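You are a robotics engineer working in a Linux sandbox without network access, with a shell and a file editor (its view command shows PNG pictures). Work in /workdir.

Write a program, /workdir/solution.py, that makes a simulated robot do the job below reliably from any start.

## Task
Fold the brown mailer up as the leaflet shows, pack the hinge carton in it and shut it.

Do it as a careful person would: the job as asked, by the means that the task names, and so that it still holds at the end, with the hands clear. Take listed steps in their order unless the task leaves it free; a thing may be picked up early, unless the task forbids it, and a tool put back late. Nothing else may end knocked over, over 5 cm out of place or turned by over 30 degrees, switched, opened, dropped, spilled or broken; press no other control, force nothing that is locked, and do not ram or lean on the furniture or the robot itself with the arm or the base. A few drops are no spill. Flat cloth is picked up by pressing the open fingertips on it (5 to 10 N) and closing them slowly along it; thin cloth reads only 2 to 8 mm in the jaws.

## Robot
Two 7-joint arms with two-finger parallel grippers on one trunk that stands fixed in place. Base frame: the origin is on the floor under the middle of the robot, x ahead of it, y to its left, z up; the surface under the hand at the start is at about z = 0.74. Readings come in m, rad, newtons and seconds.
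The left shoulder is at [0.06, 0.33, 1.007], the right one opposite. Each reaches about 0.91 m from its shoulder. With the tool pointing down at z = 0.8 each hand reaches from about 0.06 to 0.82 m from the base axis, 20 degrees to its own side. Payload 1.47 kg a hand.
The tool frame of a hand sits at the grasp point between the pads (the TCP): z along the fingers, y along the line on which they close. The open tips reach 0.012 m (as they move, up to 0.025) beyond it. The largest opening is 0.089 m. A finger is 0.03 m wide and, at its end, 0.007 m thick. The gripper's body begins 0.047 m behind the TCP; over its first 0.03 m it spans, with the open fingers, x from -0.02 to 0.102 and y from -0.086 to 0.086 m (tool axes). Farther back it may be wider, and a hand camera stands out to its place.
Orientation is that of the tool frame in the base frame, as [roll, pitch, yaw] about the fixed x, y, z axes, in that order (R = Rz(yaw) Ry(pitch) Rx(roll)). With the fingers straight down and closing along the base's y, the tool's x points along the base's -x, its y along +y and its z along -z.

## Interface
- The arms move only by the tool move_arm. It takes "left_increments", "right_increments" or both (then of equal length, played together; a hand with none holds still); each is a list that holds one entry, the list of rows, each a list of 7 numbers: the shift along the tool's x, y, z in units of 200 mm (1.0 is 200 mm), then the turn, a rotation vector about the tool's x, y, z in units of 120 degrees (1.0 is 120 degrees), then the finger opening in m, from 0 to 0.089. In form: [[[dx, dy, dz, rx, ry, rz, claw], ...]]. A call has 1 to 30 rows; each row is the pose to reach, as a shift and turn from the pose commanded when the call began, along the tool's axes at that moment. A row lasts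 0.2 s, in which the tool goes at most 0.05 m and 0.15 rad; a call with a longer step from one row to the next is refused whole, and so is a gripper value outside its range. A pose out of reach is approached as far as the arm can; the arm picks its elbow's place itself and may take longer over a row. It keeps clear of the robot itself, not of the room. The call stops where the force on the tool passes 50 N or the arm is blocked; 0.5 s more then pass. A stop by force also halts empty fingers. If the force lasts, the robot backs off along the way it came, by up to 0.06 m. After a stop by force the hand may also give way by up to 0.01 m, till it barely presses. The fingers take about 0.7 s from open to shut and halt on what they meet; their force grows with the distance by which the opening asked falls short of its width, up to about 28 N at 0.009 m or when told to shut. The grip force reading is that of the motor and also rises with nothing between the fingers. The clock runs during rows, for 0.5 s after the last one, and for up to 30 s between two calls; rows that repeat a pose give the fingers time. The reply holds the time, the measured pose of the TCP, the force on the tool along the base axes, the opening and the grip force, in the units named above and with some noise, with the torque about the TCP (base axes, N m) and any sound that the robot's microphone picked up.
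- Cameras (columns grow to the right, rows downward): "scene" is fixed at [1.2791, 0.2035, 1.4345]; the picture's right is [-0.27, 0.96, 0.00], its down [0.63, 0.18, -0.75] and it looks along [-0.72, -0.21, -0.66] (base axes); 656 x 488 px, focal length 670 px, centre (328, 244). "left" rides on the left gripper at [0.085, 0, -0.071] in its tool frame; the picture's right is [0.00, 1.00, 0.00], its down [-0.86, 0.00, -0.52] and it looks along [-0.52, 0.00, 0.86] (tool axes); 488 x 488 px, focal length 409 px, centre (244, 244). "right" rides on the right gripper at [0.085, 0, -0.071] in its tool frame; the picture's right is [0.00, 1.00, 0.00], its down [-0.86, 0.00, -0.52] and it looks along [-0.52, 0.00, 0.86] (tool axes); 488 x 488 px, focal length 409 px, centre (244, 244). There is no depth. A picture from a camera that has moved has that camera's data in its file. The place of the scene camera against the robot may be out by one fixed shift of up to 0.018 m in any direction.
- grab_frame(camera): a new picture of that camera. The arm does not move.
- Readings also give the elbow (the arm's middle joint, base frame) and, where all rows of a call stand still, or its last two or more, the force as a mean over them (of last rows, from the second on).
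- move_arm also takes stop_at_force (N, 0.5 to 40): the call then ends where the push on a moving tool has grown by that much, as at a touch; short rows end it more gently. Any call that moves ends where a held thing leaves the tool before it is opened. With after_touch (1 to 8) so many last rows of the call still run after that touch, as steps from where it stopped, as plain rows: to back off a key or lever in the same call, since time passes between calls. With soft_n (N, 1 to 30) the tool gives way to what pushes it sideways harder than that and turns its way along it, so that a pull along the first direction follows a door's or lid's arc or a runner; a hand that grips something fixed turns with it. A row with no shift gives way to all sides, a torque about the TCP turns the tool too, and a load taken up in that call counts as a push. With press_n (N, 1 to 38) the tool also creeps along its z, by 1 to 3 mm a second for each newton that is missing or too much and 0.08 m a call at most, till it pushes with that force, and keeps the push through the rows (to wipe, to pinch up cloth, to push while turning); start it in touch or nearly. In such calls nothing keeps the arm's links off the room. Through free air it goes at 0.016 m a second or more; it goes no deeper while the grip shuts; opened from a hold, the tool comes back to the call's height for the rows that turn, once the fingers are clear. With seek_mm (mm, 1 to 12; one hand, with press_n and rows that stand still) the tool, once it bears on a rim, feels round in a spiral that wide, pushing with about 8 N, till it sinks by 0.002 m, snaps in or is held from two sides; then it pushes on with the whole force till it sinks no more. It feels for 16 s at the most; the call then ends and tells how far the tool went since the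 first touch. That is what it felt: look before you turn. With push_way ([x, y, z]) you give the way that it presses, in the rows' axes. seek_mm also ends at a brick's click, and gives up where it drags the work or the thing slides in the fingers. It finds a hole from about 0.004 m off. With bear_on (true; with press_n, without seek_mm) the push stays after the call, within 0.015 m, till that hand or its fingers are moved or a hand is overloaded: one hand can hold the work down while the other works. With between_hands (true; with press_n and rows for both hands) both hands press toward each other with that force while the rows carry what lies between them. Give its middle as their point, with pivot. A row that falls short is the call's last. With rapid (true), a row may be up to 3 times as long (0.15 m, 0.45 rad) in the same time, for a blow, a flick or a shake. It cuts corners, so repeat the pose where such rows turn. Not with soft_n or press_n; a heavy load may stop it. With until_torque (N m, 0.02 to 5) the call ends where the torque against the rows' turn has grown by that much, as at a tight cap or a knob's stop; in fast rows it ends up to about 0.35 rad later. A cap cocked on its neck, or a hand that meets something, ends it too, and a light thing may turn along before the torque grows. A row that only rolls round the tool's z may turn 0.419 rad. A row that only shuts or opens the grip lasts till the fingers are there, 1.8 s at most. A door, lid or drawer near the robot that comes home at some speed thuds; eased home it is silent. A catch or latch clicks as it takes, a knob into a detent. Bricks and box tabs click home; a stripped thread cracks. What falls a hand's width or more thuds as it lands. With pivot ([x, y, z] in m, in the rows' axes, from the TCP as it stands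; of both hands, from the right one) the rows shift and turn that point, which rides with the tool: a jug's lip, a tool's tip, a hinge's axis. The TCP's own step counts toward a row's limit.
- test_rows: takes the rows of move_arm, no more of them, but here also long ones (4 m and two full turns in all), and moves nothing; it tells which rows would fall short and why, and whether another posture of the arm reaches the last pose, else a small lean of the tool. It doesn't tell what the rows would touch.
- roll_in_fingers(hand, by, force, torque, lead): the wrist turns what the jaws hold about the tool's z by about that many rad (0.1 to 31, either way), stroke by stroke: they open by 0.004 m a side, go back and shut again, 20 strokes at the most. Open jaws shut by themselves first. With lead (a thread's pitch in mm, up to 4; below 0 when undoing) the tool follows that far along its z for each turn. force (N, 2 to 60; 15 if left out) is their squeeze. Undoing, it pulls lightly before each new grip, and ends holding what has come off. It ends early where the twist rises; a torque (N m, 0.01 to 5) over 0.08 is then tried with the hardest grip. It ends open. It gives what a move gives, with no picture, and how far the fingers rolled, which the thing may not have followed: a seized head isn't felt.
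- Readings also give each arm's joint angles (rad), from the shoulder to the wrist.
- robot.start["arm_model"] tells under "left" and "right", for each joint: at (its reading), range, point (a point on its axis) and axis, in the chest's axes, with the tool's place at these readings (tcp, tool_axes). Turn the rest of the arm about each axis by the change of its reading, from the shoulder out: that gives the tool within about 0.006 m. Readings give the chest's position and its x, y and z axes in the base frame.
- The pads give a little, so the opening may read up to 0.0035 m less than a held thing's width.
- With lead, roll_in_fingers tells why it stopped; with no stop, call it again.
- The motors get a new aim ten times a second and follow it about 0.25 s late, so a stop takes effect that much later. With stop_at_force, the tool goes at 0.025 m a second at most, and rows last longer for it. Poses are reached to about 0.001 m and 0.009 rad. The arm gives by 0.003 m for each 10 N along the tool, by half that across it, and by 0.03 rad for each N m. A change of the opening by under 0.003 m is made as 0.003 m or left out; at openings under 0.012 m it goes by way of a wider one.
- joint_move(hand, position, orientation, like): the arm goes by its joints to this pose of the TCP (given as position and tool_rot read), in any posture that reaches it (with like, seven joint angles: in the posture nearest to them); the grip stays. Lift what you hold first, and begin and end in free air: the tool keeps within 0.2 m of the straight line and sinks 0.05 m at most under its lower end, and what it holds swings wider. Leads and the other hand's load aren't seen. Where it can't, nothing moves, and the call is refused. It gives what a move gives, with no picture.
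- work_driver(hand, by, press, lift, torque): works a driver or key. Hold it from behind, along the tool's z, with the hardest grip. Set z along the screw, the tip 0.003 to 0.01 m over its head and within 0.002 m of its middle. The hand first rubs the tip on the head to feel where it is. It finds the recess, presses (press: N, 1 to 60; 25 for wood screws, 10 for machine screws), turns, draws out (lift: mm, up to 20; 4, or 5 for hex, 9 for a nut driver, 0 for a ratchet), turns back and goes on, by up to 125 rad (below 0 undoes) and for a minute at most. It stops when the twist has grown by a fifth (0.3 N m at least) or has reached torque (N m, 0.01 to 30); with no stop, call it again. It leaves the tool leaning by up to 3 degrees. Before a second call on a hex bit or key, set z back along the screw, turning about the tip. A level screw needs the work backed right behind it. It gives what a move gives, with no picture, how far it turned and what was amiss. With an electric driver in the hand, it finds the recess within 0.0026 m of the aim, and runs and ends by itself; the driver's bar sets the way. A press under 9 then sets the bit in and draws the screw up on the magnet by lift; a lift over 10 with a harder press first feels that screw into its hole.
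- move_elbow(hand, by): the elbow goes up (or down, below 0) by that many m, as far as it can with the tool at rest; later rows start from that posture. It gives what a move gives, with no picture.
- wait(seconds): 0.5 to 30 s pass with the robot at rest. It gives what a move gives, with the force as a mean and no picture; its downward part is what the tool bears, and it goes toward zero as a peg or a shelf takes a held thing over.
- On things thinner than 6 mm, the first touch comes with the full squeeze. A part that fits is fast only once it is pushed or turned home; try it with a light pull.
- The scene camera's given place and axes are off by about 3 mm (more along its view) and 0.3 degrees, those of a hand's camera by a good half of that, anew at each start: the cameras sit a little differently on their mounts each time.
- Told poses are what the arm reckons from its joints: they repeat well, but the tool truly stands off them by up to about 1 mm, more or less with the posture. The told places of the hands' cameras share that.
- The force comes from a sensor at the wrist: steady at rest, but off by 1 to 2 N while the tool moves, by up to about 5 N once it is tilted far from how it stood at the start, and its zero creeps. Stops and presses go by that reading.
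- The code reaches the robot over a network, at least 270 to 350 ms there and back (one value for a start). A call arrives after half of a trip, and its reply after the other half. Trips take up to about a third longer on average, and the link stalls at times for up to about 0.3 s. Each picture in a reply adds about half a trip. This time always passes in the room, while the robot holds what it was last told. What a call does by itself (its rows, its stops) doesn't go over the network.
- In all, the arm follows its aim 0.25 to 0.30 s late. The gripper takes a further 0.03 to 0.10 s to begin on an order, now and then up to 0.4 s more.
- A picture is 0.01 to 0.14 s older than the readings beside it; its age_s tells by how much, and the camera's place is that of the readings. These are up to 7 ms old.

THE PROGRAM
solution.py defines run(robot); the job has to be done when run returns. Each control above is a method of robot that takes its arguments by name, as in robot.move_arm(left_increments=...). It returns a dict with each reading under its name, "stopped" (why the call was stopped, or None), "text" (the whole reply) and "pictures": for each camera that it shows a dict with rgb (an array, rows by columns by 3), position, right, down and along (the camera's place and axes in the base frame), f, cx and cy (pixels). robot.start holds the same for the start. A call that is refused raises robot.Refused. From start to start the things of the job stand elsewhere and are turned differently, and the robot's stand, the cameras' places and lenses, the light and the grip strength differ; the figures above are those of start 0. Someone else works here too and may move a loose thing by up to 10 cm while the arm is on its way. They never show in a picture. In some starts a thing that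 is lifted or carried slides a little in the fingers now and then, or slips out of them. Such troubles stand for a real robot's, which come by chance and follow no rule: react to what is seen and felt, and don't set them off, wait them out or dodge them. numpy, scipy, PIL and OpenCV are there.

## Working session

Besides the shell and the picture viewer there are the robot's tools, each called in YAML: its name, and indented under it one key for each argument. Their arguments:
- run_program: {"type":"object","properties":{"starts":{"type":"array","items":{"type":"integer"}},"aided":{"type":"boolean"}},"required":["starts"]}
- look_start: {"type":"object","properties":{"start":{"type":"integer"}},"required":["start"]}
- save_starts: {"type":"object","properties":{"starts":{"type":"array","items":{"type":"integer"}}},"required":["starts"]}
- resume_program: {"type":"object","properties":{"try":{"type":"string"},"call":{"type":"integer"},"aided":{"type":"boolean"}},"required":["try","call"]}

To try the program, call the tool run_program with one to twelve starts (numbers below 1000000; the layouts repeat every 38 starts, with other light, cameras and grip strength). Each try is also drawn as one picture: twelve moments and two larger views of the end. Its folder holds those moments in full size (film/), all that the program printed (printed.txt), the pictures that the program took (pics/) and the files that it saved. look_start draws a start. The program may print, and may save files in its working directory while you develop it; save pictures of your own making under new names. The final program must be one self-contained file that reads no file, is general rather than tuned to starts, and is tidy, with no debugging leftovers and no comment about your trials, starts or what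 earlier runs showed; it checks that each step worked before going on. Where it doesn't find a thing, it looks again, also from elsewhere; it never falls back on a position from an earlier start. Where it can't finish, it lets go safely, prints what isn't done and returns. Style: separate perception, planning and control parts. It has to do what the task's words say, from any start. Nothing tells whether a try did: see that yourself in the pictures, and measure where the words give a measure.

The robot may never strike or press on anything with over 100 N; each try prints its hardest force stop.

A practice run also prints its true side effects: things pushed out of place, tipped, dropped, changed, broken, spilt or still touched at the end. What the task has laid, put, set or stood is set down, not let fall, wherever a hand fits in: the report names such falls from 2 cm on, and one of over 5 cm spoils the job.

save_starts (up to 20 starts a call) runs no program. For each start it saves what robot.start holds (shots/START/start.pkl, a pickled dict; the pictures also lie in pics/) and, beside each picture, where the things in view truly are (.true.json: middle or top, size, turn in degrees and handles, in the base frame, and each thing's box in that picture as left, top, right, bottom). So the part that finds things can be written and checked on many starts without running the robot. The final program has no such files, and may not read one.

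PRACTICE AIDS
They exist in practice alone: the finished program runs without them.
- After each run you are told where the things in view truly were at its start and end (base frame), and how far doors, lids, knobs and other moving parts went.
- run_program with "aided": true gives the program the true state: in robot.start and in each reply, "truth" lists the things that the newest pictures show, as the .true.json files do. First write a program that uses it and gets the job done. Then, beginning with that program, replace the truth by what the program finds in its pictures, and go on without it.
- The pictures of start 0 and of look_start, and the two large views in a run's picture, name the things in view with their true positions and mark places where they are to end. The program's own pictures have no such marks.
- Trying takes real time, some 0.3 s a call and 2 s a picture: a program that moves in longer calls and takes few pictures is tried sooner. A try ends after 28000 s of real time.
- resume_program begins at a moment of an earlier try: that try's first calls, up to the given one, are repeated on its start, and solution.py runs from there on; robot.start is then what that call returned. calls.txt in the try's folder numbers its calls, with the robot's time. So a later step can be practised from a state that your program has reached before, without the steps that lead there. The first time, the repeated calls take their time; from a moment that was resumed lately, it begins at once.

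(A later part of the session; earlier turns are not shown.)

```bash
cd /workdir && cat src/d_sight.py
```

```text
# ----------------------------------------------------------------------------------------------
# Perception, first part: fitting figures of flat faces to the edges in pictures.
# The state of a figure is its x, y and yaw on the table, followed by the angles of its creases.
# ----------------------------------------------------------------------------------------------

def ramp(value, low, high):
    return np.clip((np.nan_to_num(value) - low) / (high - low), 0, 1)


class View:
    """A picture with the place of its camera. What the arms hide is NaN."""

    def __init__(self, name, picture, arms):
        self.name, self.focal = name, picture['f']
        self.centre = np.array([picture['cx'], picture['cy']]) - 0.5
        self.told = pose(axes(picture['along'], picture['right']), 1000 * np.array(picture['position']))
        self.colour = cv2.GaussianBlur(np.asarray(picture['rgb'], np.float32), (0, 0), 0.8)
        red, green, blue = np.log(self.colour + 10).transpose(2, 0, 1)
        hidden = np.where(self.hidden(arms), np.float32('nan'), np.float32(0))
        self.tints = {'brown': red - blue + hidden,
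                      'green': np.clip(2.2 * np.minimum(green - red, 0.08 + 3 * (green - blue)), -0.1, 0.7) + hidden}

    def hidden(self, arms):
        def behind(balls, margin):
            mask = np.zeros(rows.shape, bool)
            for centre, radius in zip(apply(inverse(self.told), balls[:, :3]), balls[:, 3] + margin):
                if centre @ centre > radius ** 2:
                    mask |= rays @ centre.astype(np.float32) > np.sqrt(centre @ centre - radius ** 2)
            return mask

        rows, columns = np.indices(self.colour.shape[:2], np.float32)
        rays = np.dstack([columns - self.centre[0], rows - self.centre[1], np.full_like(rows, self.focal)])
        rays /= np.linalg.norm(rays, axis=2, keepdims=True)
        hidden = behind(np.vstack([arms.body(hand)[GRIPPER if hand == self.name else 0:] for hand in HANDS]), 8)
        if self.name in HANDS:
            high, low = self.colour.max(axis=2), self.colour.min(axis=2)
            fingers = behind(arms.body(self.name)[:6], 12) & (high < np.minimum(75, 1.3 * low + 8))
            hidden |= cv2.dilate(fingers.astype(np.uint8), np.ones((9, 9))) > 0
        return hidden

    def frame(self, errors):
        """The camera's pose, with the shift and the turn by which it is off on its mount."""
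        error = errors[self.name]
        return self.told @ pose(Rotation.from_rotvec(error[3:], degrees=True).as_matrix(), error[:3])

    def sample(self, image, points):
        """What an image of this view holds at a table of points in the camera's frame."""
        pixels = (self.centre + self.focal * points[..., :2] / np.maximum(points[..., 2:], 1e-3)).astype(np.float32)
        return cv2.remap(image, np.clip(pixels, -9, 9999), None, cv2.INTER_LINEAR, borderValue=[np.nan] * 4)


class Figure:
    """Flat faces of one tint, and screens that may hide them. `frames` gives the poses of both for a state."""

    SPACING = 5.0

    def __init__(self, tint, outlines, frames, thickness=0.0, screens=()):
        self.tint, self.frames, self.thickness, self.count = tint, frames, thickness, len(outlines)
        hulls = [cv2.convexHull(np.float32(outline))[:, 0] for outline in (*outlines, *screens)]
        self.hulls = np.array([np.pad(hull, ((0, 12 - len(hull)), (0, 0)), 'edge') for hull in hulls])
        rim = []
        for face, outline in enumerate(np.array(outline, float) for outline in outlines):
            sense = np.sign(cv2.contourArea(np.float32(outline), True))
            for first, last in zip(outline, np.roll(outline, -1, axis=0)):
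                along, count = unit(last - first), round(np.linalg.norm(last - first) / self.SPACING)
                rim += [(face, *(first + (k + 0.5) / count * (last - first)), sense * along[1], -sense * along[0])
                        for k in range(count)]
        rim = np.array(rim)
        self.face, self.spots, self.outward = rim[:, 0].astype(int), rim[:, 1:3], rim[:, 3:]

    def points(self, frames, inset=0.0):
        """Points along the rims of the faces."""
        spots = self.spots - inset * self.outward
        return np.einsum('nij,nj->ni', frames[self.face, :3, :2], spots) + frames[self.face, :3, 3]

    def hits(self, frames, points):
        """The nearest face on the ray through each point (camera's frame), or -1, and how far behind it that lies."""
        corners = np.einsum('fij,fkj->fki', frames[:, :3, :2], self.hulls) + frames[:, None, :3, 3]
        height = np.einsum('fi,fi->f', frames[:, :3, 2], frames[:, :3, 3])
        sides = np.cross(corners, np.roll(corners, -1, axis=1)) * np.sign(height)[:, None, None]
        inside = (sides @ points.T >= 0).all(axis=1)
        share = np.where(inside, height[:, None] / (frames[:, :3, 2] @ points.T + 1e-9), np.inf)
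        return (np.where(inside.any(axis=0), share.argmin(axis=0), -1),
                (share.min(axis=0) - 1) * np.linalg.norm(points, axis=1))


class Edges:
    """The points of a figure's rims that a camera should see as edges, and what its picture shows across them."""

    def __init__(self, figure, state, view, errors, reach):
        self.view, self.camera = view, inverse(view.frame(errors))
        frames = self.camera @ figure.frames(state)
        points, normals = figure.points(frames), frames[figure.face, :3, 2]
        outward = np.einsum('nij,nj->ni', frames[figure.face, :3, :2], figure.outward)
        across = np.cross(points, np.cross(normals, outward))
        across *= (np.sign((across * outward).sum(axis=1)) / np.linalg.norm(across, axis=1))[:, None]
        index = np.flatnonzero((points[:, 2] > 60) & (abs(points[:, :2]) < points[:, 2:] * view.centre / view.focal).all(axis=1))
        inner = figure.hits(frames, points[index] - 2.5 * across[index])[0]
        outer, behind = figure.hits(frames, points[index] + 3.5 * across[index])
        flush = ((abs((frames[outer, :3, 2] * normals[index]).sum(axis=1)) > 0.9)
                 & (abs(((frames[outer, :3, 3] - points[index]) * frames[outer, :3, 2]).sum(axis=1)) < 4))
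        bare = (outer < 0) | (outer >= figure.count)
        seen = (inner == figure.face[index]) & np.where(flush, bare, behind > -1)
        self.index, self.bare = index[seen], bare[seen]
        self.across = across[self.index]
        bulge = abs((self.across * normals[self.index]).sum(axis=1)) * figure.thickness / 2
        self.points = points[self.index] + bulge[:, None] * self.across
        self.pitch = np.maximum(0.5, 0.6 * self.points[:, 2] / view.focal)
        self.offset = self.support = self.contrast = np.zeros(len(self.index))
        self.known = np.zeros(len(self.index), bool)
        if len(self.index):
            self.measure(figure.tint, reach)

    def measure(self, tint, reach):
        """Finds the likeliest edge within reach of each point: a step in colour with the tint on its inner side."""
        taps = int(reach / self.pitch.min()) + 9
        offsets = self.pitch[:, None] * np.arange(-taps, taps + 1)
        line = self.points[:, None] + offsets[..., None] * self.across[:, None]
        colour, tints = self.view.sample(self.view.colour, line), self.view.sample(self.view.tints[tint], line)

        def at(values, tap):
            return values[:, 8 + tap:values.shape[1] - 8 + tap]

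        inner = np.max([at(tints, tap) for tap in (-3, -5, -8)], axis=0)
        outer = np.maximum(at(tints, 3), at(tints, 5))
        slope = np.nan_to_num(np.linalg.norm(np.gradient(colour, axis=1), axis=2))
        steps_ = np.array([at(slope, tap) for tap in (-1, 0, 1)])
        sharp = steps_[1] - (at(slope, -5) + at(slope, 5)) / 2
        shade = sharp / (at(colour, 0).mean(axis=2) + 10)
        tinted = ramp(inner, 0.15, 0.3)
        contrast = tinted * ramp(inner - outer, 0.06, 0.2) * ramp(sharp, 1.5, 5)
        near = ramp(reach + self.pitch[:, None] - abs(at(offsets, 0)), 0, 1)
        merit = contrast * np.sqrt(steps_[1]) * near * (1 - 0.4 * abs(at(offsets, 0)) / reach) * (steps_[1] >= steps_.max(axis=0))
        found = np.arange(len(merit)), merit.argmax(axis=1)
        before, peak, after = (one[found] for one in steps_)
        self.offset = at(offsets, 0)[found] + self.pitch * np.clip((after - before) / (4 * peak - 2 * before - 2 * after + 1e-3), -0.5, 0.5)
        self.contrast = np.where(merit[found] > 0, contrast[found], 0)
        self.support = (near * np.maximum(contrast, tinted * ramp(shade, 0.01, 0.04))).max(axis=1)
        self.known = np.isfinite((inner + outer)[:, taps - 8])


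def fit(figure, state, spread, views, errors, doubts, reaches):
    """Draws a figure's outline onto that in the views.

    `spread` is how far its state may be off, and `doubts` are the covariances of the cameras' errors.
    Gives the state, the errors and the covariance of all these.
    """
    names, size = list(errors), len(state)
    prior = np.concatenate([state, *errors.values()])
    stiffness = np.linalg.inv(block_diag(np.diag(np.square(spread)), *doubts.values()))
    values = prior.copy()

    def unpacked():
        return values[:size], dict(zip(names, values[size:].reshape(-1, 6)))

    for reach in reaches:
        state, errors = unpacked()
        points = figure.points(figure.frames(state))
        motions = np.array([figure.points(figure.frames(state + 0.1 * one)) - points for one in np.eye(size)]) / 0.1
        rows, offsets, weights = [], [], []
        for view in views:
            edges = Edges(figure, state, view, errors, reach)
            row, first = np.zeros((len(edges.index), len(values))), size + 6 * names.index(view.name)
            row[:, :size] = np.einsum('sni,ni->ns', motions[:, edges.index], edges.across @ edges.camera[:3, :3])
            row[:, first:first + 6] = -np.hstack([edges.across, np.radians(np.cross(edges.points, edges.across))])
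            rows.append(row)
            offsets.append(edges.offset)
            weights.append(0.25 * edges.contrast * edges.bare / (0.1 + edges.pitch) ** 2)
        rows, offsets, weights = map(np.concatenate, (rows, offsets, weights))
        change = np.zeros(len(values))
        for scale in np.maximum(0.8, reach * np.array([0.5, 0.35, 0.25, 0.2])):
            trusted = rows.T * weights / (1 + ((offsets - rows @ change) / scale) ** 2) ** 2
            covariance = np.linalg.inv(trusted @ rows + stiffness)
            change = covariance @ (trusted @ offsets + stiffness @ (prior - values))
        values += change
    return *unpacked(), covariance


def agreement(figure, state, views, errors):
    """The length of the figure's outline that the views show where it should be, and its share of that in sight."""
    found = np.concatenate([edges.contrast[edges.bare & edges.known]
                            for edges in (Edges(figure, state, view, errors, 2.0) for view in views)])
    return found.sum() * Figure.SPACING, found.sum() / (len(found) + 1)


def search(figure, state, views, errors, span, turns, count=4):
    """The likeliest states within `span` and `turns` of this one, by where the tint stands out from its surroundings."""
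    cell, layer = 4.0, 12.0
    local = figure.points(figure.frames(np.array([0, 0, 0, *state[3:]])), 5.0)[::3]
    levels = np.round((local[:, 2] - TABLE) / layer).astype(int)
    half = np.ceil(np.array(span) / cell).astype(int)
    margin = int(np.linalg.norm(local[:, :2], axis=1).max() / cell) + 2
    xs, ys = (state[k] + cell * np.arange(-half[k] - margin, half[k] + margin + 1) for k in (0, 1))
    layers = dict.fromkeys(levels, 0)
    for view, level in itertools.product(views, layers):
        grid = np.dstack(np.broadcast_arrays(xs[:, None], ys, local[levels == level, 2].mean()))
        tint = view.sample(view.tints[figure.tint], apply(inverse(view.frame(errors)), grid))
        known, tint = np.isfinite(tint).astype(np.float32), ramp(tint, 0.1, 0.55).astype(np.float32)
        fine, broad = (cv2.GaussianBlur(tint, (0, 0), size) / (cv2.GaussianBlur(known, (0, 0), size) + 1e-3) for size in (0.8, 4))
        layers[level] = layers[level] + known * (fine - broad)
    yaws = state[2] + steps(-turns, turns, 3)
    scores = np.zeros((len(yaws), *(2 * half + 1)))
    for score, yaw in zip(scores, yaws):
        for level, (i, j) in zip(levels, np.round(apply(turn(Z, yaw), local)[:, :2] / cell).astype(int) + margin):
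            score += layers[level][i:i + score.shape[0], j:j + score.shape[1]]
    for _ in range(count):
        k, i, j = np.unravel_index(scores.argmax(), scores.shape)
        yield np.array([xs[i + margin], ys[j + margin], yaws[k], *state[3:]])
        scores[abs(wrap(yaws - yaws[k])) < 14, max(0, i - 5):i + 6, max(0, j - 5):j + 6] = -np.inf


# ----------------------------------------------------------------------------------------------
# Perception, second part: the mailer, the leaflet and the carton.
# ----------------------------------------------------------------------------------------------

CAMERAS = ('scene', *HANDS)
OUTLINES = [outline for *_, outline in PANELS.values()]
FLAT = [0.01] * len(CREASES)
# How far each camera may be off on its mount (shift in mm, turn in degrees), and how far from one picture to the next.
AS_TOLD = {name: np.diag(np.repeat((9.0, 0.3) if name == 'scene' else (2.2, 0.17), 3) ** 2) for name in CAMERAS}
UNSTEADY = np.diag(np.repeat((0.6, 0.05), 3) ** 2)


def rectangle(left, right, low, high):
    return [(left, low), (right, low), (right, high), (left, high)]


def mailer_state(mailer):
    return np.array([mailer.x, mailer.y, mailer.yaw, *(mailer.angles[name] for name in CREASES)], float)


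def state_mailer(state):
    return Mailer(state[0], state[1], wrap(state[2]), dict(zip(CREASES, state[3:])))


def mailer_faces(mailer):
    """The pose of each panel's middle plane."""
    frames = {'floor': mailer.frame}
    for name in CREASES:
        frames[name] = frames[PANELS[name][0]] @ crease(name, mailer.angles[name])
    return np.array(list(frames.values())) @ shift(CARD / 2 * Z)


def leaflet_face(state):
    return leaflet_at(*state).frame @ pose(axes(Y, -X), -LEAFLET[2] / 2 * Z)


def mailer_figure(leaflet):
    """The mailer, which a leaflet in this state may hide."""
    if leaflet is None:
        return Figure('brown', OUTLINES, lambda state: mailer_faces(state_mailer(state)), CARD)
    sheet = leaflet_face(leaflet)
    return Figure('brown', OUTLINES, lambda state: np.array([*mailer_faces(state_mailer(state)), sheet]), CARD,
                  [rectangle(-LEAFLET[0] / 2, LEAFLET[0] / 2, 0, LEAFLET[2])])


def leaflet_figure():
    """The three brown drawings in the leaflet's bottom row."""
    box = np.array([(-194, 67.5), (-156.5, 91.5), (-83, 64.5), (-83.7, 42), (-116, 16.5), (-191, 45.7)])
    return Figure('brown', [box, box + (136.5, 0), rectangle(75, 193, 16.5, 85.5)],
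                  lambda state: np.array([leaflet_face(state)] * 3))


def carton_figure(mailer, packed):
    """The green faces of the carton, which its white label and the mailer may hide. In the mailer its sides are black."""
    long, wide, high = np.array(CARTON) / 2
    sides = [] if packed else [(X, wide), (-X, wide), (Y, long), (-Y, long)]
    top, panels = shift(high * Z), mailer_faces(mailer)
    faces = np.array([top, *(pose(axes(way, np.cross(Z, way)), way * (long, wide, 0)) for way, _ in sides), top])
    outlines = [rectangle(-long, long, -6, wide), *(rectangle(-half, half, -high, high) for _, half in sides)]
    return Figure('green', outlines, lambda state: np.array([*carton_at(*state, CARD * packed).frame @ faces, *panels]), 0.0,
                  [rectangle(-long, long, -wide, -6), *OUTLINES])


class Eyes:
    """Finds the things in the pictures of the three cameras."""

    def __init__(self, arms):
        self.arms = arms
        self.errors, self.doubts = {name: np.zeros(6) for name in CAMERAS}, AS_TOLD
        self.leaflet_state = None

    def views(self, names=CAMERAS):
        return [View(name, self.arms.picture(name), self.arms) for name in names]

    def refined(self, figure, state, views, reaches, angles=()):
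        """The state that fits, the length and the share of its outline that are seen, and the doubt of its place."""
        if self.doubts is AS_TOLD:
            reaches = (18, *reaches)
        state, errors, covariance = fit(figure, state, [15, 15, 8, *angles], views, self.errors, self.doubts, reaches)
        return state, *agreement(figure, state, views, errors), np.sqrt(np.diag(covariance)[:3] @ (1, 1, 4))

    def found(self, figure, guesses, views, length, angles=()):
        """The best of the states that fit from these guesses, if so much of its outline is seen; else None."""
        fits = [self.refined(figure, guess, views, (10, 6, 4, 3, 2), angles) for guess in guesses]
        fits = [(seen * share, state) for state, seen, share, _ in fits if seen > length and share > 0.5]
        return max(fits, key=lambda pair: pair[0], default=(0, None))[1]

    def leaflet(self, views):
        """The leaflet, which stands to the right and faces left; or None."""
        figure = leaflet_figure()
        state = self.found(figure, search(figure, np.array([600, -150, 0]), views, self.errors, (240, 300), 30), views, 550)
        if state is not None:
            self.leaflet_state = state
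        return None if self.leaflet_state is None else leaflet_at(*self.leaflet_state)

    def blank(self, views, near=None):
        """The flat blank, which is sought near a place first and then all over the table; or None."""
        figure = mailer_figure(self.leaflet_state)
        state = self.found(figure, [mailer_state(near)] if near else [], views, 500, FLAT)
        if state is None:
            guesses = search(figure, mailer_state(Mailer(560, 80, 0)), views, self.errors, (260, 340), 180)
            state = self.found(figure, guesses, views, 500, FLAT)
        return None if state is None else state_mailer(state)

    def calibrate(self, blank, views):
        """Measures how the cameras sit from views of the flat blank from several sides, and gives its place."""
        state, self.errors, covariance = fit(mailer_figure(self.leaflet_state), mailer_state(blank), [15, 15, 8, *FLAT],
                                             views, self.errors, self.doubts, (24, 18, 12, 8, 5, 3, 2, 2))
        blocks = (slice(first, first + 6) for first in range(len(state), len(covariance), 6))
        self.doubts = {name: covariance[block, block] + UNSTEADY for name, block in zip(CAMERAS, blocks)}
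        return state_mailer(state)

    def rim(self, views):
        """The y of the table's left edge, where its top gives way to the darker room; infinite if none is in sight."""
        ys = self.leaflet_state[1] + np.arange(250, 600, 2.0)
        grid = np.dstack(np.broadcast_arrays(np.arange(300, 800, 8.0)[:, None], ys, TABLE))
        drops = []
        for view in views:
            points = apply(inverse(view.frame(self.errors)), grid)
            light = np.log(view.sample(view.colour, points).mean(axis=2) + 10)
            light[np.isnan(view.sample(view.tints['brown'], points))] = np.nan
            drops.append(light[:, :-2] - light[:, 2:])
        drops = np.vstack(drops)
        drop = np.convolve(np.nansum(drops, axis=0) / (np.isfinite(drops).sum(axis=0) + 20), (0.5, 1, 0.5), 'same')
        return ys[1 + drop.argmax()] if drop.max() > 0.15 else np.inf

    def backing(self, figure, state, views):
        """For each panel, the length of its edges that the views show, and of those that they should show."""
        shown, due = np.zeros((2, figure.count))
        for edges in (Edges(figure, state, view, self.errors, 2.0) for view in views):
            weight = Figure.SPACING * edges.known * np.where(edges.bare, 1, 0.7)
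            shown += np.bincount(figure.face[edges.index], weight * edges.support, figure.count)
            due += np.bincount(figure.face[edges.index], weight, figure.count)
        return shown, due

    def scanned(self, figure, state, views, panel):
        """The state with one crease at the angle that the views speak for, if they do so clearly."""
        place = np.arange(len(state)) == panel + 2
        states = [state] + [np.where(place, angle, state) for angle in steps(-6, 126, 3)]
        shown, due = np.array([self.backing(figure, one, views) for one in states]).sum(axis=2).T
        merit, missed = shown - 0.7 * due, due - shown
        return states[np.where((merit > merit[0] + 15) & (missed < missed[0] - 15), merit, -np.inf).argmax()]

    def settled(self, figure, state, views, changed):
        """Fits the mailer, with a fresh look at each crease that was worked on or whose panel is not where it should be."""
        def spread(worked, others):
            return [worked if name in changed else 0.5 if state_mailer(state).locked(name) else others for name in CREASES]

        state = self.refined(figure, state, views, (12, 8, 5, 3), spread(6.0, 2.0))[0]
        for panel, name in enumerate(CREASES, 1):
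            shown, due = self.backing(figure, state, views)
            if name in changed or (shown[panel] < 0.5 * due[panel] - 10 and not state_mailer(state).locked(name)):
                state = self.scanned(figure, state, views, panel)
        return self.refined(figure, state, views, (5, 3, 2), spread(1.5, 1.5))

    def mailer(self, views, expected, changed, held):
        """The mailer, which is sought where it is expected first and then, unless it is held, all around; or None."""
        def guesses():
            yield mailer_state(expected)
            if not held:
                yield from search(figure, mailer_state(expected), views, self.errors, (140, 140), 60, 3)

        figure = mailer_figure(self.leaflet_state)
        for guess in guesses():
            state, seen, share, doubt = self.settled(figure, guess, views, changed)
            if seen > 300 and share > 0.6 and doubt < 2.0:
                return state_mailer(state)
        return None

    def carton(self, views, mailer):
        """The carton, on the table or in the mailer; or None."""
        for packed, middle, span, length in ((True, (mailer.x, mailer.y), (36, 36), 120), (False, (680, 40), (330, 420), 200)):
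            figure = carton_figure(mailer, packed)
            places = search(figure, np.array([*middle, 0]), views, self.errors, span, 180, 3)
            state = self.found(figure, [place + (0, 0, flip) for place in places for flip in (0, 180)], views, length)
            if state is not None:
                return carton_at(*state, CARD * packed)
        return None
```

```bash
cd /workdir && sed -n 310,335p src/g_job.py; cat src/z_run.py; cat src/f_planner.py
```

```text
        def rate(option):
            station, grip = option
            rating, body = self.planner.rate_slide('left', grip, self.mailer, station, wall_entry(self.mailer, grip, 44),
                                                   floor_tilt(grip))
            return rating if rating < 0 else min(rating, rated(spots, lambda spot: 1.5 * rate_spot(station, spot, body))[0])

        station, grip = best(itertools.product(self.planner.stations(self.mailer, False), grips), rate)
        onward = [(place.frame @ grip[0], 0.0) for place in self.planner.slide(self.mailer, station)]
        self.park('right')
        self.take_hold('left', grip, 44, moved(inverse(self.mailer.frame), onward + moved(station.frame, floor_tilt(grip))))
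        self.slide_to(station)
        tilt = floor_tilt(self.where('left'))
        body = self.planner.sweep('left', self.placed(tilt), True)[1][-1]
        self.bear_on('right', best(spots, lambda spot: rate_spot(self.mailer, spot, body)), 24)
        self.stroke('left', tilt + tilt[:5:-2] + [tilt[6]])
        self.let_go('right')
        self.stroke('left', tilt[5::-1])
        self.look({'back': 27})

    def fold_back(self):
        """One hand pins a side while the other draws the back wall up by the tuck."""
        self.hold_with('left')
        grip, spot = self.where('left'), pin((122, 10), X, 45, Y)

        def rate(option):
            station, stroke = option


def run(robot):
    arms = Arms(robot)
    job = Job(arms, Eyes(arms))
    steps_left = list(job.steps())
    try:
        job.survey()
        while steps_left:
            job.carry_out(*steps_left[0])
            del steps_left[0]
        print('The mailer is folded, packed and shut.')
    except Trouble as trouble:
        print(f'Giving up, as {trouble}. Not done:', ', '.join(name for name, _, _ in steps_left))
    finally:
        if job.mailer:
            with contextlib.suppress(Trouble):
                job.clear_off()


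# ----------------------------------------------------------------------------------------------
# Planning, second part: what the arms can reach and what they have to keep clear of.
# A rating of 1 or more means room enough, and one under 0 a collision.
# ----------------------------------------------------------------------------------------------

WORKER = {1: 'right', -1: 'left'}
END = {'right': 1, 'left': -1}
PACKER = 'left'


def gap_between(balls, others):
    distances = np.linalg.norm(balls[:, None, :3] - others[None, :, :3], axis=2)
    return (distances - balls[:, 3:] - others[:, 3]).min()


def card_balls(mailer, names=PANELS):
    rims = [np.linspace(rim, np.roll(rim, 1, axis=0), 4, endpoint=False).reshape(-1, 3)
            for rim in map(mailer.outline, names)]
    points = np.vstack(rims)
    return np.column_stack([points, np.full(len(points), CARD)])


def thinned(stops):
    """The stops that differ enough to be worth a check."""
    kept = [stops[0]]
    for one in stops[1:-1]:
        step = inverse(kept[-1][0]) @ one[0]
        if np.linalg.norm(step[:3, 3]) > 30 or np.trace(step[:3, :3]) < 1 + 2 * cos(9):
            kept.append(one)
    return kept + stops[1:][-1:]


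def rated(options, rate):
    """The first option with room enough, or else the one with the most room, after its rating."""
    found = -np.inf, None
    for option in options:
        found = max(found, (rate(option), option), key=lambda pair: pair[0])
        if found[0] >= 1:
            break
    return found


def best(options, rate):
    rating, option = rated(options, rate)
    if rating < 0:
        raise Trouble('there is no room for the arms')
    return option


class Planner:
    def __init__(self, arms):
        self.arms, self.things = arms, {}
        self.rim = np.inf

    def room(self, balls, ignore=()):
        """The least gap between balls and the things on the table."""
        balls = balls.reshape(-1, 4)
        return min([(block.distance(balls[:, :3]) - balls[:, 3]).min()
                    for name, block in self.things.items() if name not in ignore], default=np.inf)

    def sweep(self, hand, stops, onward=False, ignore=()):
        """Rates one arm on its way along stops, and gives the balls that it fills at each and its first joints."""
        kinematics, stops = self.arms.kinematics[hand], thinned(stops)
        frames, found = [frame for frame, _ in stops], (-np.inf, None, None)
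        for swivel in (0.0, -0.5, 0.5, -1.0, 1.0):
            track = kinematics.follow(self.arms.joints(hand), frames) if onward else kinematics.track(frames, swivel)
            if track is None:
                break
            bodies = np.array([kinematics.body(joints, opening) for joints, (_, opening) in zip(track, stops)])
            lowest = (bodies[:, 4:, 2] - bodies[:, 4:, 3]).min() - TABLE
            fixed = min(kinematics.slack(track) / 20, (lowest + 2) / 6, self.room(bodies[:, :GRIPPER], ignore) / 20)
            links = self.room(bodies[:, GRIPPER:], ignore) / 25
            rating = min(fixed, links, (kinematics.margin(track) - 0.07) / 0.18)
            if rating > found[0]:
                found = rating, bodies, track[0]
            if onward or rating >= min(1, fixed) or (swivel == 0 and links >= 1):
                break
        return found

    def rate(self, hand, stops, other=None, ignore=()):
        """Rates a stroke while the other arm fills the balls `other`."""
        rating, bodies, _ = self.sweep(hand, stops, ignore=ignore)
        if rating < 0 or other is None:
            return rating
        return min(rating, (gap_between(np.vstack(bodies), other) + 5) / 20)

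    def rate_pair(self, hand, stops, resting):
        """Rates a stroke while the other hand stays at the last of the stops `resting`."""
        rating, bodies, _ = self.sweep(other_hand(hand), resting)
        return rating if rating < 0 else min(rating, self.rate(hand, stops, bodies[-1]))

    @staticmethod
    def slide(mailer, station):
        """Places of the mailer on its way to a station: it goes away from the leaflet before it turns."""
        turning = wrap(station.yaw - mailer.yaw)
        way = np.hypot(station.x - mailer.x, station.y - mailer.y)
        places = []
        for share in steps(0, 1, 1 / max(2, way / 15, abs(turning) / 4)):
            along, about = min(1, share / 0.4), max(0, (share - 0.2) / 0.8)
            places.append(Mailer(mailer.x + along * (station.x - mailer.x), mailer.y + along * (station.y - mailer.y),
                                 mailer.yaw + about * turning, mailer.angles))
        return places

    def rate_slide(self, hand, grip, mailer, station, before=(), then=()):
        """Rates sliding the mailer to a station by a grip, and gives the balls that the arm fills last."""
        places = self.slide(mailer, station)
        stops = [(place.frame @ grip[0], grip[1]) for place in places]
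        rating, bodies, _ = self.sweep(hand, moved(mailer.frame, before) + stops + moved(station.frame, then), not before)
        if rating < 0:
            return rating, None
        gaps = [self.room(card_balls(place)) for place in places[::2] + [station]]
        return min(rating, gaps[-1] / 15, 1 + (min(gaps) - min(gaps[0] - 2, 15)) / 15), bodies[-1]

    def wall_hold(self, hand, mailer, opening):
        """The best grip on the front wall: clear of the other arm, and with the camera clear of the side."""
        end = END[hand]
        side = card_balls(mailer, [(name, end) for name in ('outer', 'top', 'inner')])

        def rate(grip):
            stops = moved(mailer.frame, wall_entry(mailer, grip, opening))
            return min(self.rate(hand, stops, self.arms.body(other_hand(hand))),
                       gap_between(gripper_balls(*stops[-1])[6:], side) / 10)

        return best([wall_grip(end, lean, 1, place) for lean, place in ((25, 32), (8, 24), (8, 32))], rate)

    def outlook(self, hand, views, coming=()):
        """The best of some viewpoints, clear of the other arm and of its coming stops."""
        other = self.sweep(other_hand(hand), coming, ignore=('carton',))[1] if coming else self.arms.body(other_hand(hand))
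        return best(views, lambda one: self.rate(hand, [one], other.reshape(-1, 4)))

    def post(self, hand, mailer, coming=()):
        """Where a hand watches its side of the mailer from."""
        end = END[hand]
        places = ((180, 270, 60), (200, 300, 20), (150, 320, 0), (220, 300, -60), (100, 340, 0), (260, 340, 40), (260, 340, 140))
        return self.outlook(hand, [viewpoint(mailer.frame[:3, 3], -90 * end, out, up, -end * back)
                                   for out, up, back in places], coming)

    def stations(self, mailer, here=True):
        """Places for the mailer between the leaflet and the table's edge, lid toward the robot; the likeliest first."""
        if here:
            yield mailer
        y = min(self.things['leaflet'].frame[1, 3] + 372, self.rim - 103)
        offsets = [(dx, dy, turning) for dx in (0, -40, 40) for dy in (0, 10, 25) for turning in (0, -15, 15, -30, 30)]
        for dx, dy, turning in sorted(offsets, key=lambda one: abs(one[0]) / 35 + one[1] / 11 + abs(one[2]) / 15):
            yield Mailer(480 + dx, y + dy, -90 + turning, mailer.angles)

    def rate_support(self, mailer):
        """Rates how well the table bears a press on the left end of the mailer."""
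        return (self.rim - apply(mailer.frame, (-EAR_HINGE, 5, 0))[1] - 5) / 10

    def rate_carton(self, hand, stops, mailer):
        """Rates a stroke at the carton, which has to keep clear of the mailer."""
        return self.rate(hand, rows_through(stops[0], stops[1:]), card_balls(mailer), ('carton',))

    def rate_carry(self, hand, carton, stops, mailer):
        """Rates taking the carton along stops."""
        held = inverse(stops[0][0]) @ carton.frame
        centres = np.vstack([apply(frame @ held, (-25 * X, 25 * X)) for frame, _ in rows_through(stops[0], stops, 15)])
        balls = np.column_stack([centres, np.full(len(centres), 33)])
        gaps = [min(self.room(pair, ('carton',)), gap_between(pair, card_balls(mailer))) for pair in balls.reshape(-1, 2, 4)]
        rating = 1 + (min(gaps) - min(gaps[0] - 2, 25)) / 20
        return rating if rating < 0 else min(rating, self.rate_carton(hand, [raised(stops[0], 50), *stops], mailer))

    def way_in(self, carton, mailer):
        """The rating of the best way to pack the carton from above, with its first stops and the flip of the hand."""
        def ways():
            for sign, flip in itertools.product((1, -1), (-1, 1)):
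                grip = carton_grip(carton, sign)
                yield [grip, raised(grip, 8)] + moved(mailer.frame, sum(packing(flip)[:2], [])), flip

        def rate(way):
            stops, _ = way
            rating = self.rate(PACKER, rows_through(stops[0], stops[1:]), ignore=('carton',))
            if rating >= 0:
                rating = min(rating, self.rate_carton(PACKER, [raised(stops[0], up, WIDE) for up in (70, 0)], mailer))
            return rating if rating < 0 else min(rating, self.rate_carry(PACKER, carton, stops[:3], mailer))

        return rated(ways(), rate)

    def drag(self, carton, mailer):
        """The hand and the two stops with which a fingertip draws the carton toward the front of the mailer."""
        centre = carton.frame[:3, 3]
        way = (apply(mailer.frame, 175 * Y) - centre) * (1, 1, 0)
        ahead = 25 * np.sign(carton.frame[:3, 0] @ way)

        def drags():
            for longest, (lean, place), veer in itertools.product((130, 55), ((30, 0), (45, 0), (50, ahead), (60, ahead)), (0, -25, -50, 30)):
                step = min(longest, np.linalg.norm(way)) * bearing(heading(way) + veer)
                for hand, aside in (('left', 0), ('right', -15), ('right', -28)):
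                    facing = bearing(heading(centre - self.arms.kinematics[hand].shoulder) + aside)
                    touch = carton_touch(carton, place, facing, lean)
                    yield hand, [touch, *moved(shift(step), [touch])]

        return best(drags(), lambda one: self.rate_carry(one[0], carton, one[1], mailer))

    def route(self, hand, goal, mailer, ignore=()):
        """Joints by way of which an arm gets to the joints `goal` without touching anything."""
        kinematics, begin = self.arms.kinematics[hand], self.arms.joints(hand)
        others = np.vstack([self.arms.body(other_hand(hand)), card_balls(mailer)])

        def lifted(joints):
            tool = kinematics.forward(joints)[0]
            return kinematics.solve(shift(max(40, TABLE + 330 - tool[2, 3]) * Z) @ tool, joints)[0]

        def backed(joints):
            return kinematics.solve(kinematics.forward(joints)[0] @ shift(-110 * Z), joints)[0]

        def gaps(joints):
            body = kinematics.body(joints, self.arms.opening(hand))
            return [self.room(body, ignore), gap_between(body, others), (body[:, 2] - body[:, 3]).min() - TABLE]

        needed = np.minimum(30, np.minimum(gaps(begin), gaps(goal)) - 3)

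        def rate(route):
            along = [gaps(joints) for first, last in zip([begin, *route], route)
                     for joints in np.linspace(first, last, 4 + int(abs(last - first).max() / 0.15))]
            return 1 + ((np.min(along, axis=0) - needed) / np.maximum(needed, 10)).min()

        rest = kinematics.track([rest_pose(hand)])[0]
        routes = [[*out, *between, *into, goal] for out in ([], [lifted(begin)], [backed(begin)])
                  for between in ([], [rest]) for into in ([], [lifted(goal)], [backed(goal)])]
        return best(sorted(routes, key=len), rate)


def rest_pose(hand):
    return pose(axes(-Z, X), (400, 380 if hand == 'left' else -380, TABLE + 370))


def viewpoint(target, side, out, up, aside=0.0):
    """Open jaws from which the hand's camera sees a target from the bearing `side`."""
    way = bearing(side)
    lean = np.degrees(np.arctan2(out + 40, up + 90)) - 22
    return stop(target + out * way + aside * np.cross(Z, way) + up * Z, leaning(way, lean), way, WIDE)
```

```bash
cd /workdir && cat src/b_model.py; cat src/c_arm.py
```

```text
# ----------------------------------------------------------------------------------------------
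# The mailer. Its frame lies on the table under the middle of its floor: x runs along the floor,
# y points to the front wall and z up. The two ends are called +1 and -1 after the sign of x.
# ----------------------------------------------------------------------------------------------

TABLE = 740.0
CARD = 3.0
HALF_LENGTH, HALF_WIDTH, WALL = 88.3, 51.5, 51.0
EAR_HINGE, EAR = 84.7, 47.3
TOP_HINGE, INNER_HINGE, SIDE_END = 139.5, 146.0, 194.0
LID_HINGE, TUCK_HINGE, TUCK_END = -102.5, -202.0, -246.0
WING_HINGE, WING = 77.0, 41.0
CARTON, LEAFLET = (100.0, 50.0, 26.0), (420.0, 6.0, 312.0)


def _mirrored(half):
    return half + [(-x, y) for x, y in half[::-1]]


def _panels():
    """Name -> (parent, point on the crease, way from the crease into the panel, outline) in the flat blank."""
    panels = {
        'floor': (None, None, None, _mirrored([(HALF_LENGTH, -HALF_WIDTH), (HALF_LENGTH, HALF_WIDTH)])),
        'front': ('floor', (0, HALF_WIDTH), Y,
                  _mirrored([(86, HALF_WIDTH), (86, 102.3), (11, 102.3), (8, 94.5), (3, 91.7)])),
        'back': ('floor', (0, -HALF_WIDTH), -Y, _mirrored([(86, LID_HINGE), (86, -HALF_WIDTH)])),
        'lid': ('back', (0, LID_HINGE), -Y, _mirrored([(WING_HINGE, TUCK_HINGE), (WING_HINGE, LID_HINGE)])),
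        'tuck': ('lid', (0, TUCK_HINGE), -Y,
                 _mirrored([(54, TUCK_END), (62.5, -242.7), (68.7, -236.5), (72, -228), (72, TUCK_HINGE)])),
    }
    ear = [(EAR_HINGE, 53.1), (126.5, 53.1), (132, 58.3), (132, 84.2), (106.6, 98.9), (EAR_HINGE, 100.5)]
    wing = [(WING_HINGE, -195), (118.4, -180), (118.4, -146), (110.7, -131), (102.6, -119.4), (91.6, -109.7),
            (WING_HINGE, -104)]
    for end in (1, -1):
        def place(points, side=1):
            return [(end * x, side * y) for x, y in points]

        def strip(near, far, half_near, half_far):
            return place([(near, -half_near), (far, -half_far), (far, half_far), (near, half_near)])

        panels['front ear', end] = ('front', (end * EAR_HINGE, 0), end * X, place(ear))
        panels['back ear', end] = ('back', (end * EAR_HINGE, 0), end * X, place(ear, -1))
        panels['wing', end] = ('lid', (end * WING_HINGE, 0), end * X, place(wing))
        panels['outer', end] = ('floor', (end * HALF_LENGTH, 0), end * X, strip(HALF_LENGTH, TOP_HINGE, 52.5, 52.5))
        panels['top', end] = (('outer', end), (end * TOP_HINGE, 0), end * X, strip(TOP_HINGE, INNER_HINGE, 48.5, 48.5))
        panels['inner', end] = (('top', end), (end * INNER_HINGE, 0), end * X, strip(INNER_HINGE, SIDE_END, 48, 45.6))
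    return panels


PANELS = _panels()
CREASES = list(PANELS)[1:]


def crease(name, angle):
    """The motion of a panel against its parent when their crease is folded by `angle`."""
    _, point, way, _ = PANELS[name]
    return turn(np.cross(way, Z), angle, (*point, CARD / 2))


class Mailer:
    """Where the mailer stands and how far each of its creases is folded."""

    def __init__(self, x, y, yaw, angles=()):
        self.x, self.y, self.yaw = x, y, yaw
        self.angles = dict.fromkeys(CREASES, 0.0) | dict(angles)

    def copy(self, angles=()):
        return Mailer(self.x, self.y, self.yaw, self.angles | dict(angles))

    @property
    def frame(self):
        return shift((self.x, self.y, TABLE)) @ turn(Z, self.yaw)

    def offset(self, other):
        """About how far the corners of the floor lie from those of another mailer."""
        return np.hypot(self.x - other.x, self.y - other.y) + 2 * abs(wrap(self.yaw - other.yaw))

    def rolled(self, end):
        """Whether the double wall at this end stands."""
        return min(self.angles['outer', end], self.angles['inner', end]) > 70

    @property
    def shut(self):
        return self.angles['lid'] > 82

    def locked(self, name):
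        """Whether a double wall or the shut lid keeps this crease from moving."""
        if name in ('front', 'back'):
            return self.rolled(1) or self.rolled(-1)
        if name == 'tuck' or name[0] == 'wing':
            return self.shut
        return name != 'lid' and self.rolled(name[1])

    def held_by(self, tool):
        """The mailer with its front wall brought between the jaws of this tool."""
        across = tool[:3, 1] * np.sign(tool[:3, 1] @ self.frame[:3, 1])
        along = bearing(heading(across) - 90)
        middle = tool[:3, 3] - HALF_WIDTH * across + ((self.frame[:3, 3] - tool[:3, 3]) @ along) * along
        return Mailer(middle[0], middle[1], heading(along), self.angles | {'front': 90.0})

    def panel(self, name, angle=None):
        """Takes points of the flat blank to where they are on this panel, in the mailer's frame."""
        if name == 'floor':
            return np.eye(4)
        return self.panel(PANELS[name][0]) @ crease(name, self.angles[name] if angle is None else angle)

    def outline(self, name, level=CARD / 2):
        flat = np.array([(x, y, level) for x, y in PANELS[name][3]])
        return apply(self.frame @ self.panel(name), flat)


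class Block:
    """A box-shaped thing in the room."""

    def __init__(self, frame, size):
        self.frame, self.half = frame, np.asarray(size, float) / 2

    def distance(self, points):
        excess = abs(apply(inverse(self.frame), points)) - self.half
        return np.linalg.norm(np.maximum(excess, 0), axis=1) + np.minimum(excess.max(axis=1), 0)


def carton_at(x, y, yaw, floor=0.0):
    return Block(shift((x, y, TABLE + floor + CARTON[2] / 2)) @ turn(Z, yaw), CARTON)


def leaflet_at(x, foot, yaw=0.0):
    """The leaflet stands on its long edge, whose middle is at (x, foot), and leans back to the right."""
    return Block(shift((x, foot, TABLE)) @ turn(Z, yaw) @ turn(X, 31.8) @ shift(LEAFLET[2] / 2 * Z), LEAFLET)


# ----------------------------------------------------------------------------------------------
# The arms. A stop is a pose of the TCP with an opening of the fingers.
# ----------------------------------------------------------------------------------------------

HANDS = ('left', 'right')
PAD = 7.0
WIDE = 88.0
# Link, centre from the shoulder and radius of balls that fill the upright left arm; the right one is its mirror image.
LINK_BALLS = np.array([
    (0, 0, 15, 0, 52), (1, 0, -65, 0, 52), (1, 0, -66, 65, 52), (1, 0, -42, 125, 52), (1, 0, -8, 185, 52),
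    (2, 0, 0, 240, 52), (2, 52, -35, 293, 52), (3, 52, 60, 293, 50), (3, 32, 52, 340, 50), (3, 0, 26, 385, 48),
    (3, -25, 0, 430, 44), (3, -25, 0, 480, 42), (4, -25, 25, 530, 42), (4, -25, 58, 580, 36), (4, -25, 62, 635, 42),
    (5, -25, -10, 635, 46), (5, -101, 0, 633, 48), (5, -101, 0, 692, 46)])


def other_hand(hand):
    return HANDS[hand == 'left']


def finger_reach(opening):
    """How far the fingertips stand out beyond the TCP."""
    return np.sqrt(55.0 ** 2 - (opening / 2 - 9.0) ** 2) - 31.5


def stop(point, z, x, opening=0.0, spot=(0, 0, 0)):
    """The stop that puts `spot` (tool axes, from the middle between the fingertips) at `point`."""
    rotation = axes(z, x)
    return pose(rotation, point - rotation @ (np.asarray(spot, float) + finger_reach(opening) * Z)), opening


def moved(motion, stops):
    return [(motion @ frame, opening) for frame, opening in stops]


def rows_through(begin, stops, stride=45.0, swing=8.0):
    """Stops close enough to be rows; a stop that repeats the last one is kept as a pause."""
    rows = []
    for end in stops:
        way = np.linalg.norm(end[0][:3, 3] - begin[0][:3, 3])
        angle = np.degrees(np.linalg.norm(rotation_vector(begin[0][:3, :3].T @ end[0][:3, :3])))
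        count = max(1, int(np.ceil(max(way / stride, angle / swing) - 1e-6)))
        rows += [(blend(begin[0], end[0], k / count), begin[1] + (end[1] - begin[1]) * k / count)
                 for k in range(1, count + 1)]
        begin = end
    return rows


def gripper_balls(frame, opening):
    """Balls (x, y, z, radius) that roughly fill the gripper; the fingers come first."""
    tip, half = finger_reach(opening), opening / 2
    balls = [(0, side * (half + out), tip - back, radius)
             for out, back, radius in ((4, 10, 10), (7, 30, 13), (25, 64, 22)) for side in (1, -1)]
    balls += [(5, 25, -75, 30), (5, -25, -75, 30), (0, 0, -125, 45), (-36, 0, -99, 24),
              (55, 0, -90, 14), (93, 0, -80, 28)]
    balls = np.array(balls, float)
    return np.column_stack([apply(frame, balls[:, :3]), balls[:, 3]])


GRIPPER = len(gripper_balls(np.eye(4), 0))


class Kinematics:
    """One arm, described as it stands when all its joints read zero: straight up."""

    def __init__(self, start, hand):
        model = start['arm_model'][hand]
        chest = pose(np.array(start['chest axes']).T, 1000 * np.array(start['chest position']))
        tool = np.array(model['tool_axes'])
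        self.limits = np.array(model['range'])
        self.points = apply(chest, 1000 * np.array(model['point']))
        self.axes = np.array([unit(chest[:3, :3] @ axis) for axis in model['axis']])
        self.tool = chest @ pose(axes(tool[2], tool[0]), 1000 * np.array(model['tcp']))
        self.tool, self.points, self.axes = self.forward(-np.array(model['at']))
        self.shoulder = self.points[0]
        self.centres = self.shoulder + LINK_BALLS[:, 1:4] * (1, 1 if hand == 'left' else -1, 1)

    def motions(self, joints):
        """The motion of each link."""
        return np.array(list(itertools.accumulate(map(turn, self.axes, np.degrees(joints), self.points), np.matmul)))

    def forward(self, joints):
        """The tool's pose, and a point on each joint's axis with that axis."""
        motions = self.motions(joints)
        return (motions[-1] @ self.tool, np.einsum('nij,nj->ni', motions[:, :3, :3], self.points) + motions[:, :3, 3],
                np.einsum('nij,nj->ni', motions[:, :3, :3], self.axes))

    def body(self, joints, opening):
        """Balls (x, y, z, radius) that roughly fill the gripper and the arm."""
        motions = self.motions(joints)
        links = motions[LINK_BALLS[:, 0]]
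        centres = np.einsum('nij,nj->ni', links[:, :3, :3], self.centres) + links[:, :3, 3]
        return np.vstack([gripper_balls(motions[-1] @ self.tool, opening), np.column_stack([centres, LINK_BALLS[:, 4]])])

    def solve(self, target, joints, wish=None, rounds=40):
        """Joints near the given ones for a pose, drawn toward `wish`, and the miss in mm."""
        pull = np.array([0.15, 0, 0.5, 0, 0.15, 0, 0])
        for done in range(rounds):
            tool, points, directions = self.forward(joints)
            jacobian = np.vstack([np.cross(directions, tool[:3, 3] - points).T, 300 * directions.T])
            miss = np.concatenate([target[:3, 3] - tool[:3, 3],
                                   300 * rotation_vector(target[:3, :3] @ tool[:3, :3].T)])
            back = jacobian.T @ np.linalg.inv(jacobian @ jacobian.T + 10 * np.eye(6))
            change = back @ miss
            if wish is not None and done < rounds - 8:
                change += (np.eye(7) - back @ jacobian) @ ((wish - joints) * pull)
            size = abs(change).max()
            if size < 1e-3:
                break
            joints = np.clip(joints + change * min(1, 0.4 / size), self.limits[:, 0] + 0.05, self.limits[:, 1] - 0.05)
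        return joints, np.linalg.norm(miss)

    def postures(self, target, swivel=0.0):
        """Joints for a pose with the elbow up or swung aside, one set for each way in which the wrist can be wound."""
        toward = np.radians(heading(target[:3, 3] - 200 * target[:3, 2] - self.shoulder)) * self.axes[0, 2]
        found = []
        for roll in (0.0, -2.4, 2.4):
            for twist in (0.0, -1.2, 1.2):
                wish = np.array([toward, 0.2, swivel, 1.3, twist, 1.1, roll])
                joints, miss = self.solve(target, wish, wish * (1, 1, 1, 1, 0, 1, 1))
                if miss < 1 and all(abs(joints - other).max() > 0.3 for other in found):
                    found.append(joints)
                if miss < 1:
                    break
        return found

    def follow(self, joints, frames):
        """The joints along poses, or None where one of them is out of reach."""
        track = []
        for frame in frames:
            joints, miss = self.solve(frame, joints)
            if miss > 1:
                return None
            track.append(joints)
        return np.array(track)

    def margin(self, track):
        """How far the joints stay from the ends of their ranges, in rad."""
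        return np.minimum(track - self.limits[:, 0], self.limits[:, 1] - track).min()

    def slack(self, track):
        """How much farther the arm could stretch, in mm."""
        links = np.linalg.norm(self.points[3] - self.points[1]) + np.linalg.norm(self.points[4] - self.points[3])
        return links - max(np.linalg.norm(self.forward(joints)[1][4] - self.shoulder) for joints in track)

    def track(self, frames, swivel=0.0):
        """The joints along poses from the posture that suits them best, or None."""
        tracks = [self.follow(joints, frames) for joints in self.postures(frames[0], swivel)]
        tracks = [track for track in tracks if track is not None]
        return max(tracks, default=None,
                   key=lambda track: min(self.margin(track), 0.5) - 0.3 * abs(track[:, 2] - swivel).max()
                   - 0.1 * abs(track[:, 4]).max())


class Arms:
    """Sends the arms along stops and keeps track of what they were last told and what they read."""

    def __init__(self, robot):
        self.robot = robot
        self.reply, self.clicked = robot.start, False
        self.kinematics = {hand: Kinematics(robot.start, hand) for hand in HANDS}
        self.told = {hand: (self.tool(hand), min(WIDE, self.opening(hand))) for hand in HANDS}

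    def tool(self, hand):
        rotation = Rotation.from_euler('xyz', self.reply[hand + '_tool_rot']).as_matrix()
        return pose(rotation, 1000 * np.array(self.reply[hand + '_position']))

    def opening(self, hand):
        return 1000 * self.reply[hand + '_opening']

    def force(self, hand):
        return np.array(self.reply[hand + '_contact_force'])

    def joints(self, hand):
        return np.array(self.reply[hand + '_joint angles'])

    def body(self, hand):
        return self.kinematics[hand].body(self.joints(hand), self.opening(hand))

    def call(self, control, **arguments):
        try:
            reply = control(**arguments)
        except self.robot.Refused as refusal:
            raise Trouble(str(refusal)) from refusal
        self.clicked |= 'click' in str(reply.get('heard'))
        return reply

    def picture(self, camera):
        return self.call(self.robot.grab_frame, camera=camera)['pictures'][camera]

    def play(self, hand, rows, **options):
        """One call of up to 30 rows; gives why it was stopped, or None."""
        def increment(frame, opening):
            step = inverse(self.told[hand][0]) @ frame
            spin = np.degrees(rotation_vector(step[:3, :3]))
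            return [float(value) for value in (*step[:3, 3] / 200, *spin / 120, opening / 1000)]

        options[hand + '_increments'] = [[increment(*row) for row in rows]]
        self.reply = self.call(self.robot.move_arm, **options)
        self.told[hand] = (self.tool(hand), rows[-1][1]) if self.reply['stopped'] else rows[-1]
        return self.reply['stopped']

    def move(self, hand, stops, stride=45.0, laden=False):
        """Goes along stops. Card that hinges between the pads ends a call, but not the move; a lost load does."""
        while stops:
            rows = rows_through(self.told[hand], stops, stride)
            stopped = self.play(hand, rows[:30])
            if stopped and (laden or 'left the tool' not in stopped):
                raise Trouble(stopped)
            row = re.search(r'row (\d+)', stopped or '')
            stops = rows[int(row[1]) if row else 30:]
            if stopped and not stops:
                self.play(hand, rows_through(self.told[hand], rows[-1:]))

    def jump(self, hand, joints, splits=2):
        """Goes by the joints to the pose that these give; where the robot finds no way, in shorter legs."""
        frame = self.kinematics[hand].forward(joints)[0]
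        try:
            self.reply = self.call(self.robot.joint_move, hand=hand, position=(frame[:3, 3] / 1000).tolist(),
                                   orientation=Rotation.from_matrix(frame[:3, :3]).as_euler('xyz').tolist(),
                                   like=joints.tolist())
        except Trouble:
            if not splits:
                raise
            for leg in ((self.joints(hand) + joints) / 2, joints):
                self.jump(hand, leg, splits - 1)
        self.told[hand] = (self.tool(hand) if self.reply['stopped'] else frame, self.told[hand][1])
        if self.reply['stopped']:
            raise Trouble(self.reply['stopped'])

    def bear(self, hand, force):
        """Leans with this force on what lies just under the fingers, without dragging it sideways."""
        free = self.force(hand)
        inward = self.kinematics[hand].shoulder - self.told[hand][0][:3, 3]
        step = (0.35 * unit(inward * (1, 1, 0)) - Z) * force / 2.2
        for _ in range(5):
            self.move(hand, moved(shift(step), [self.told[hand]]), stride=5)
            excess = self.force(hand) - free - force * Z
            if np.linalg.norm(excess) < 0.17 * force:
                return
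            step = np.clip(excess / 2.2, -8, 8)
        raise Trouble('the fingers find nothing firm to lean on')
```

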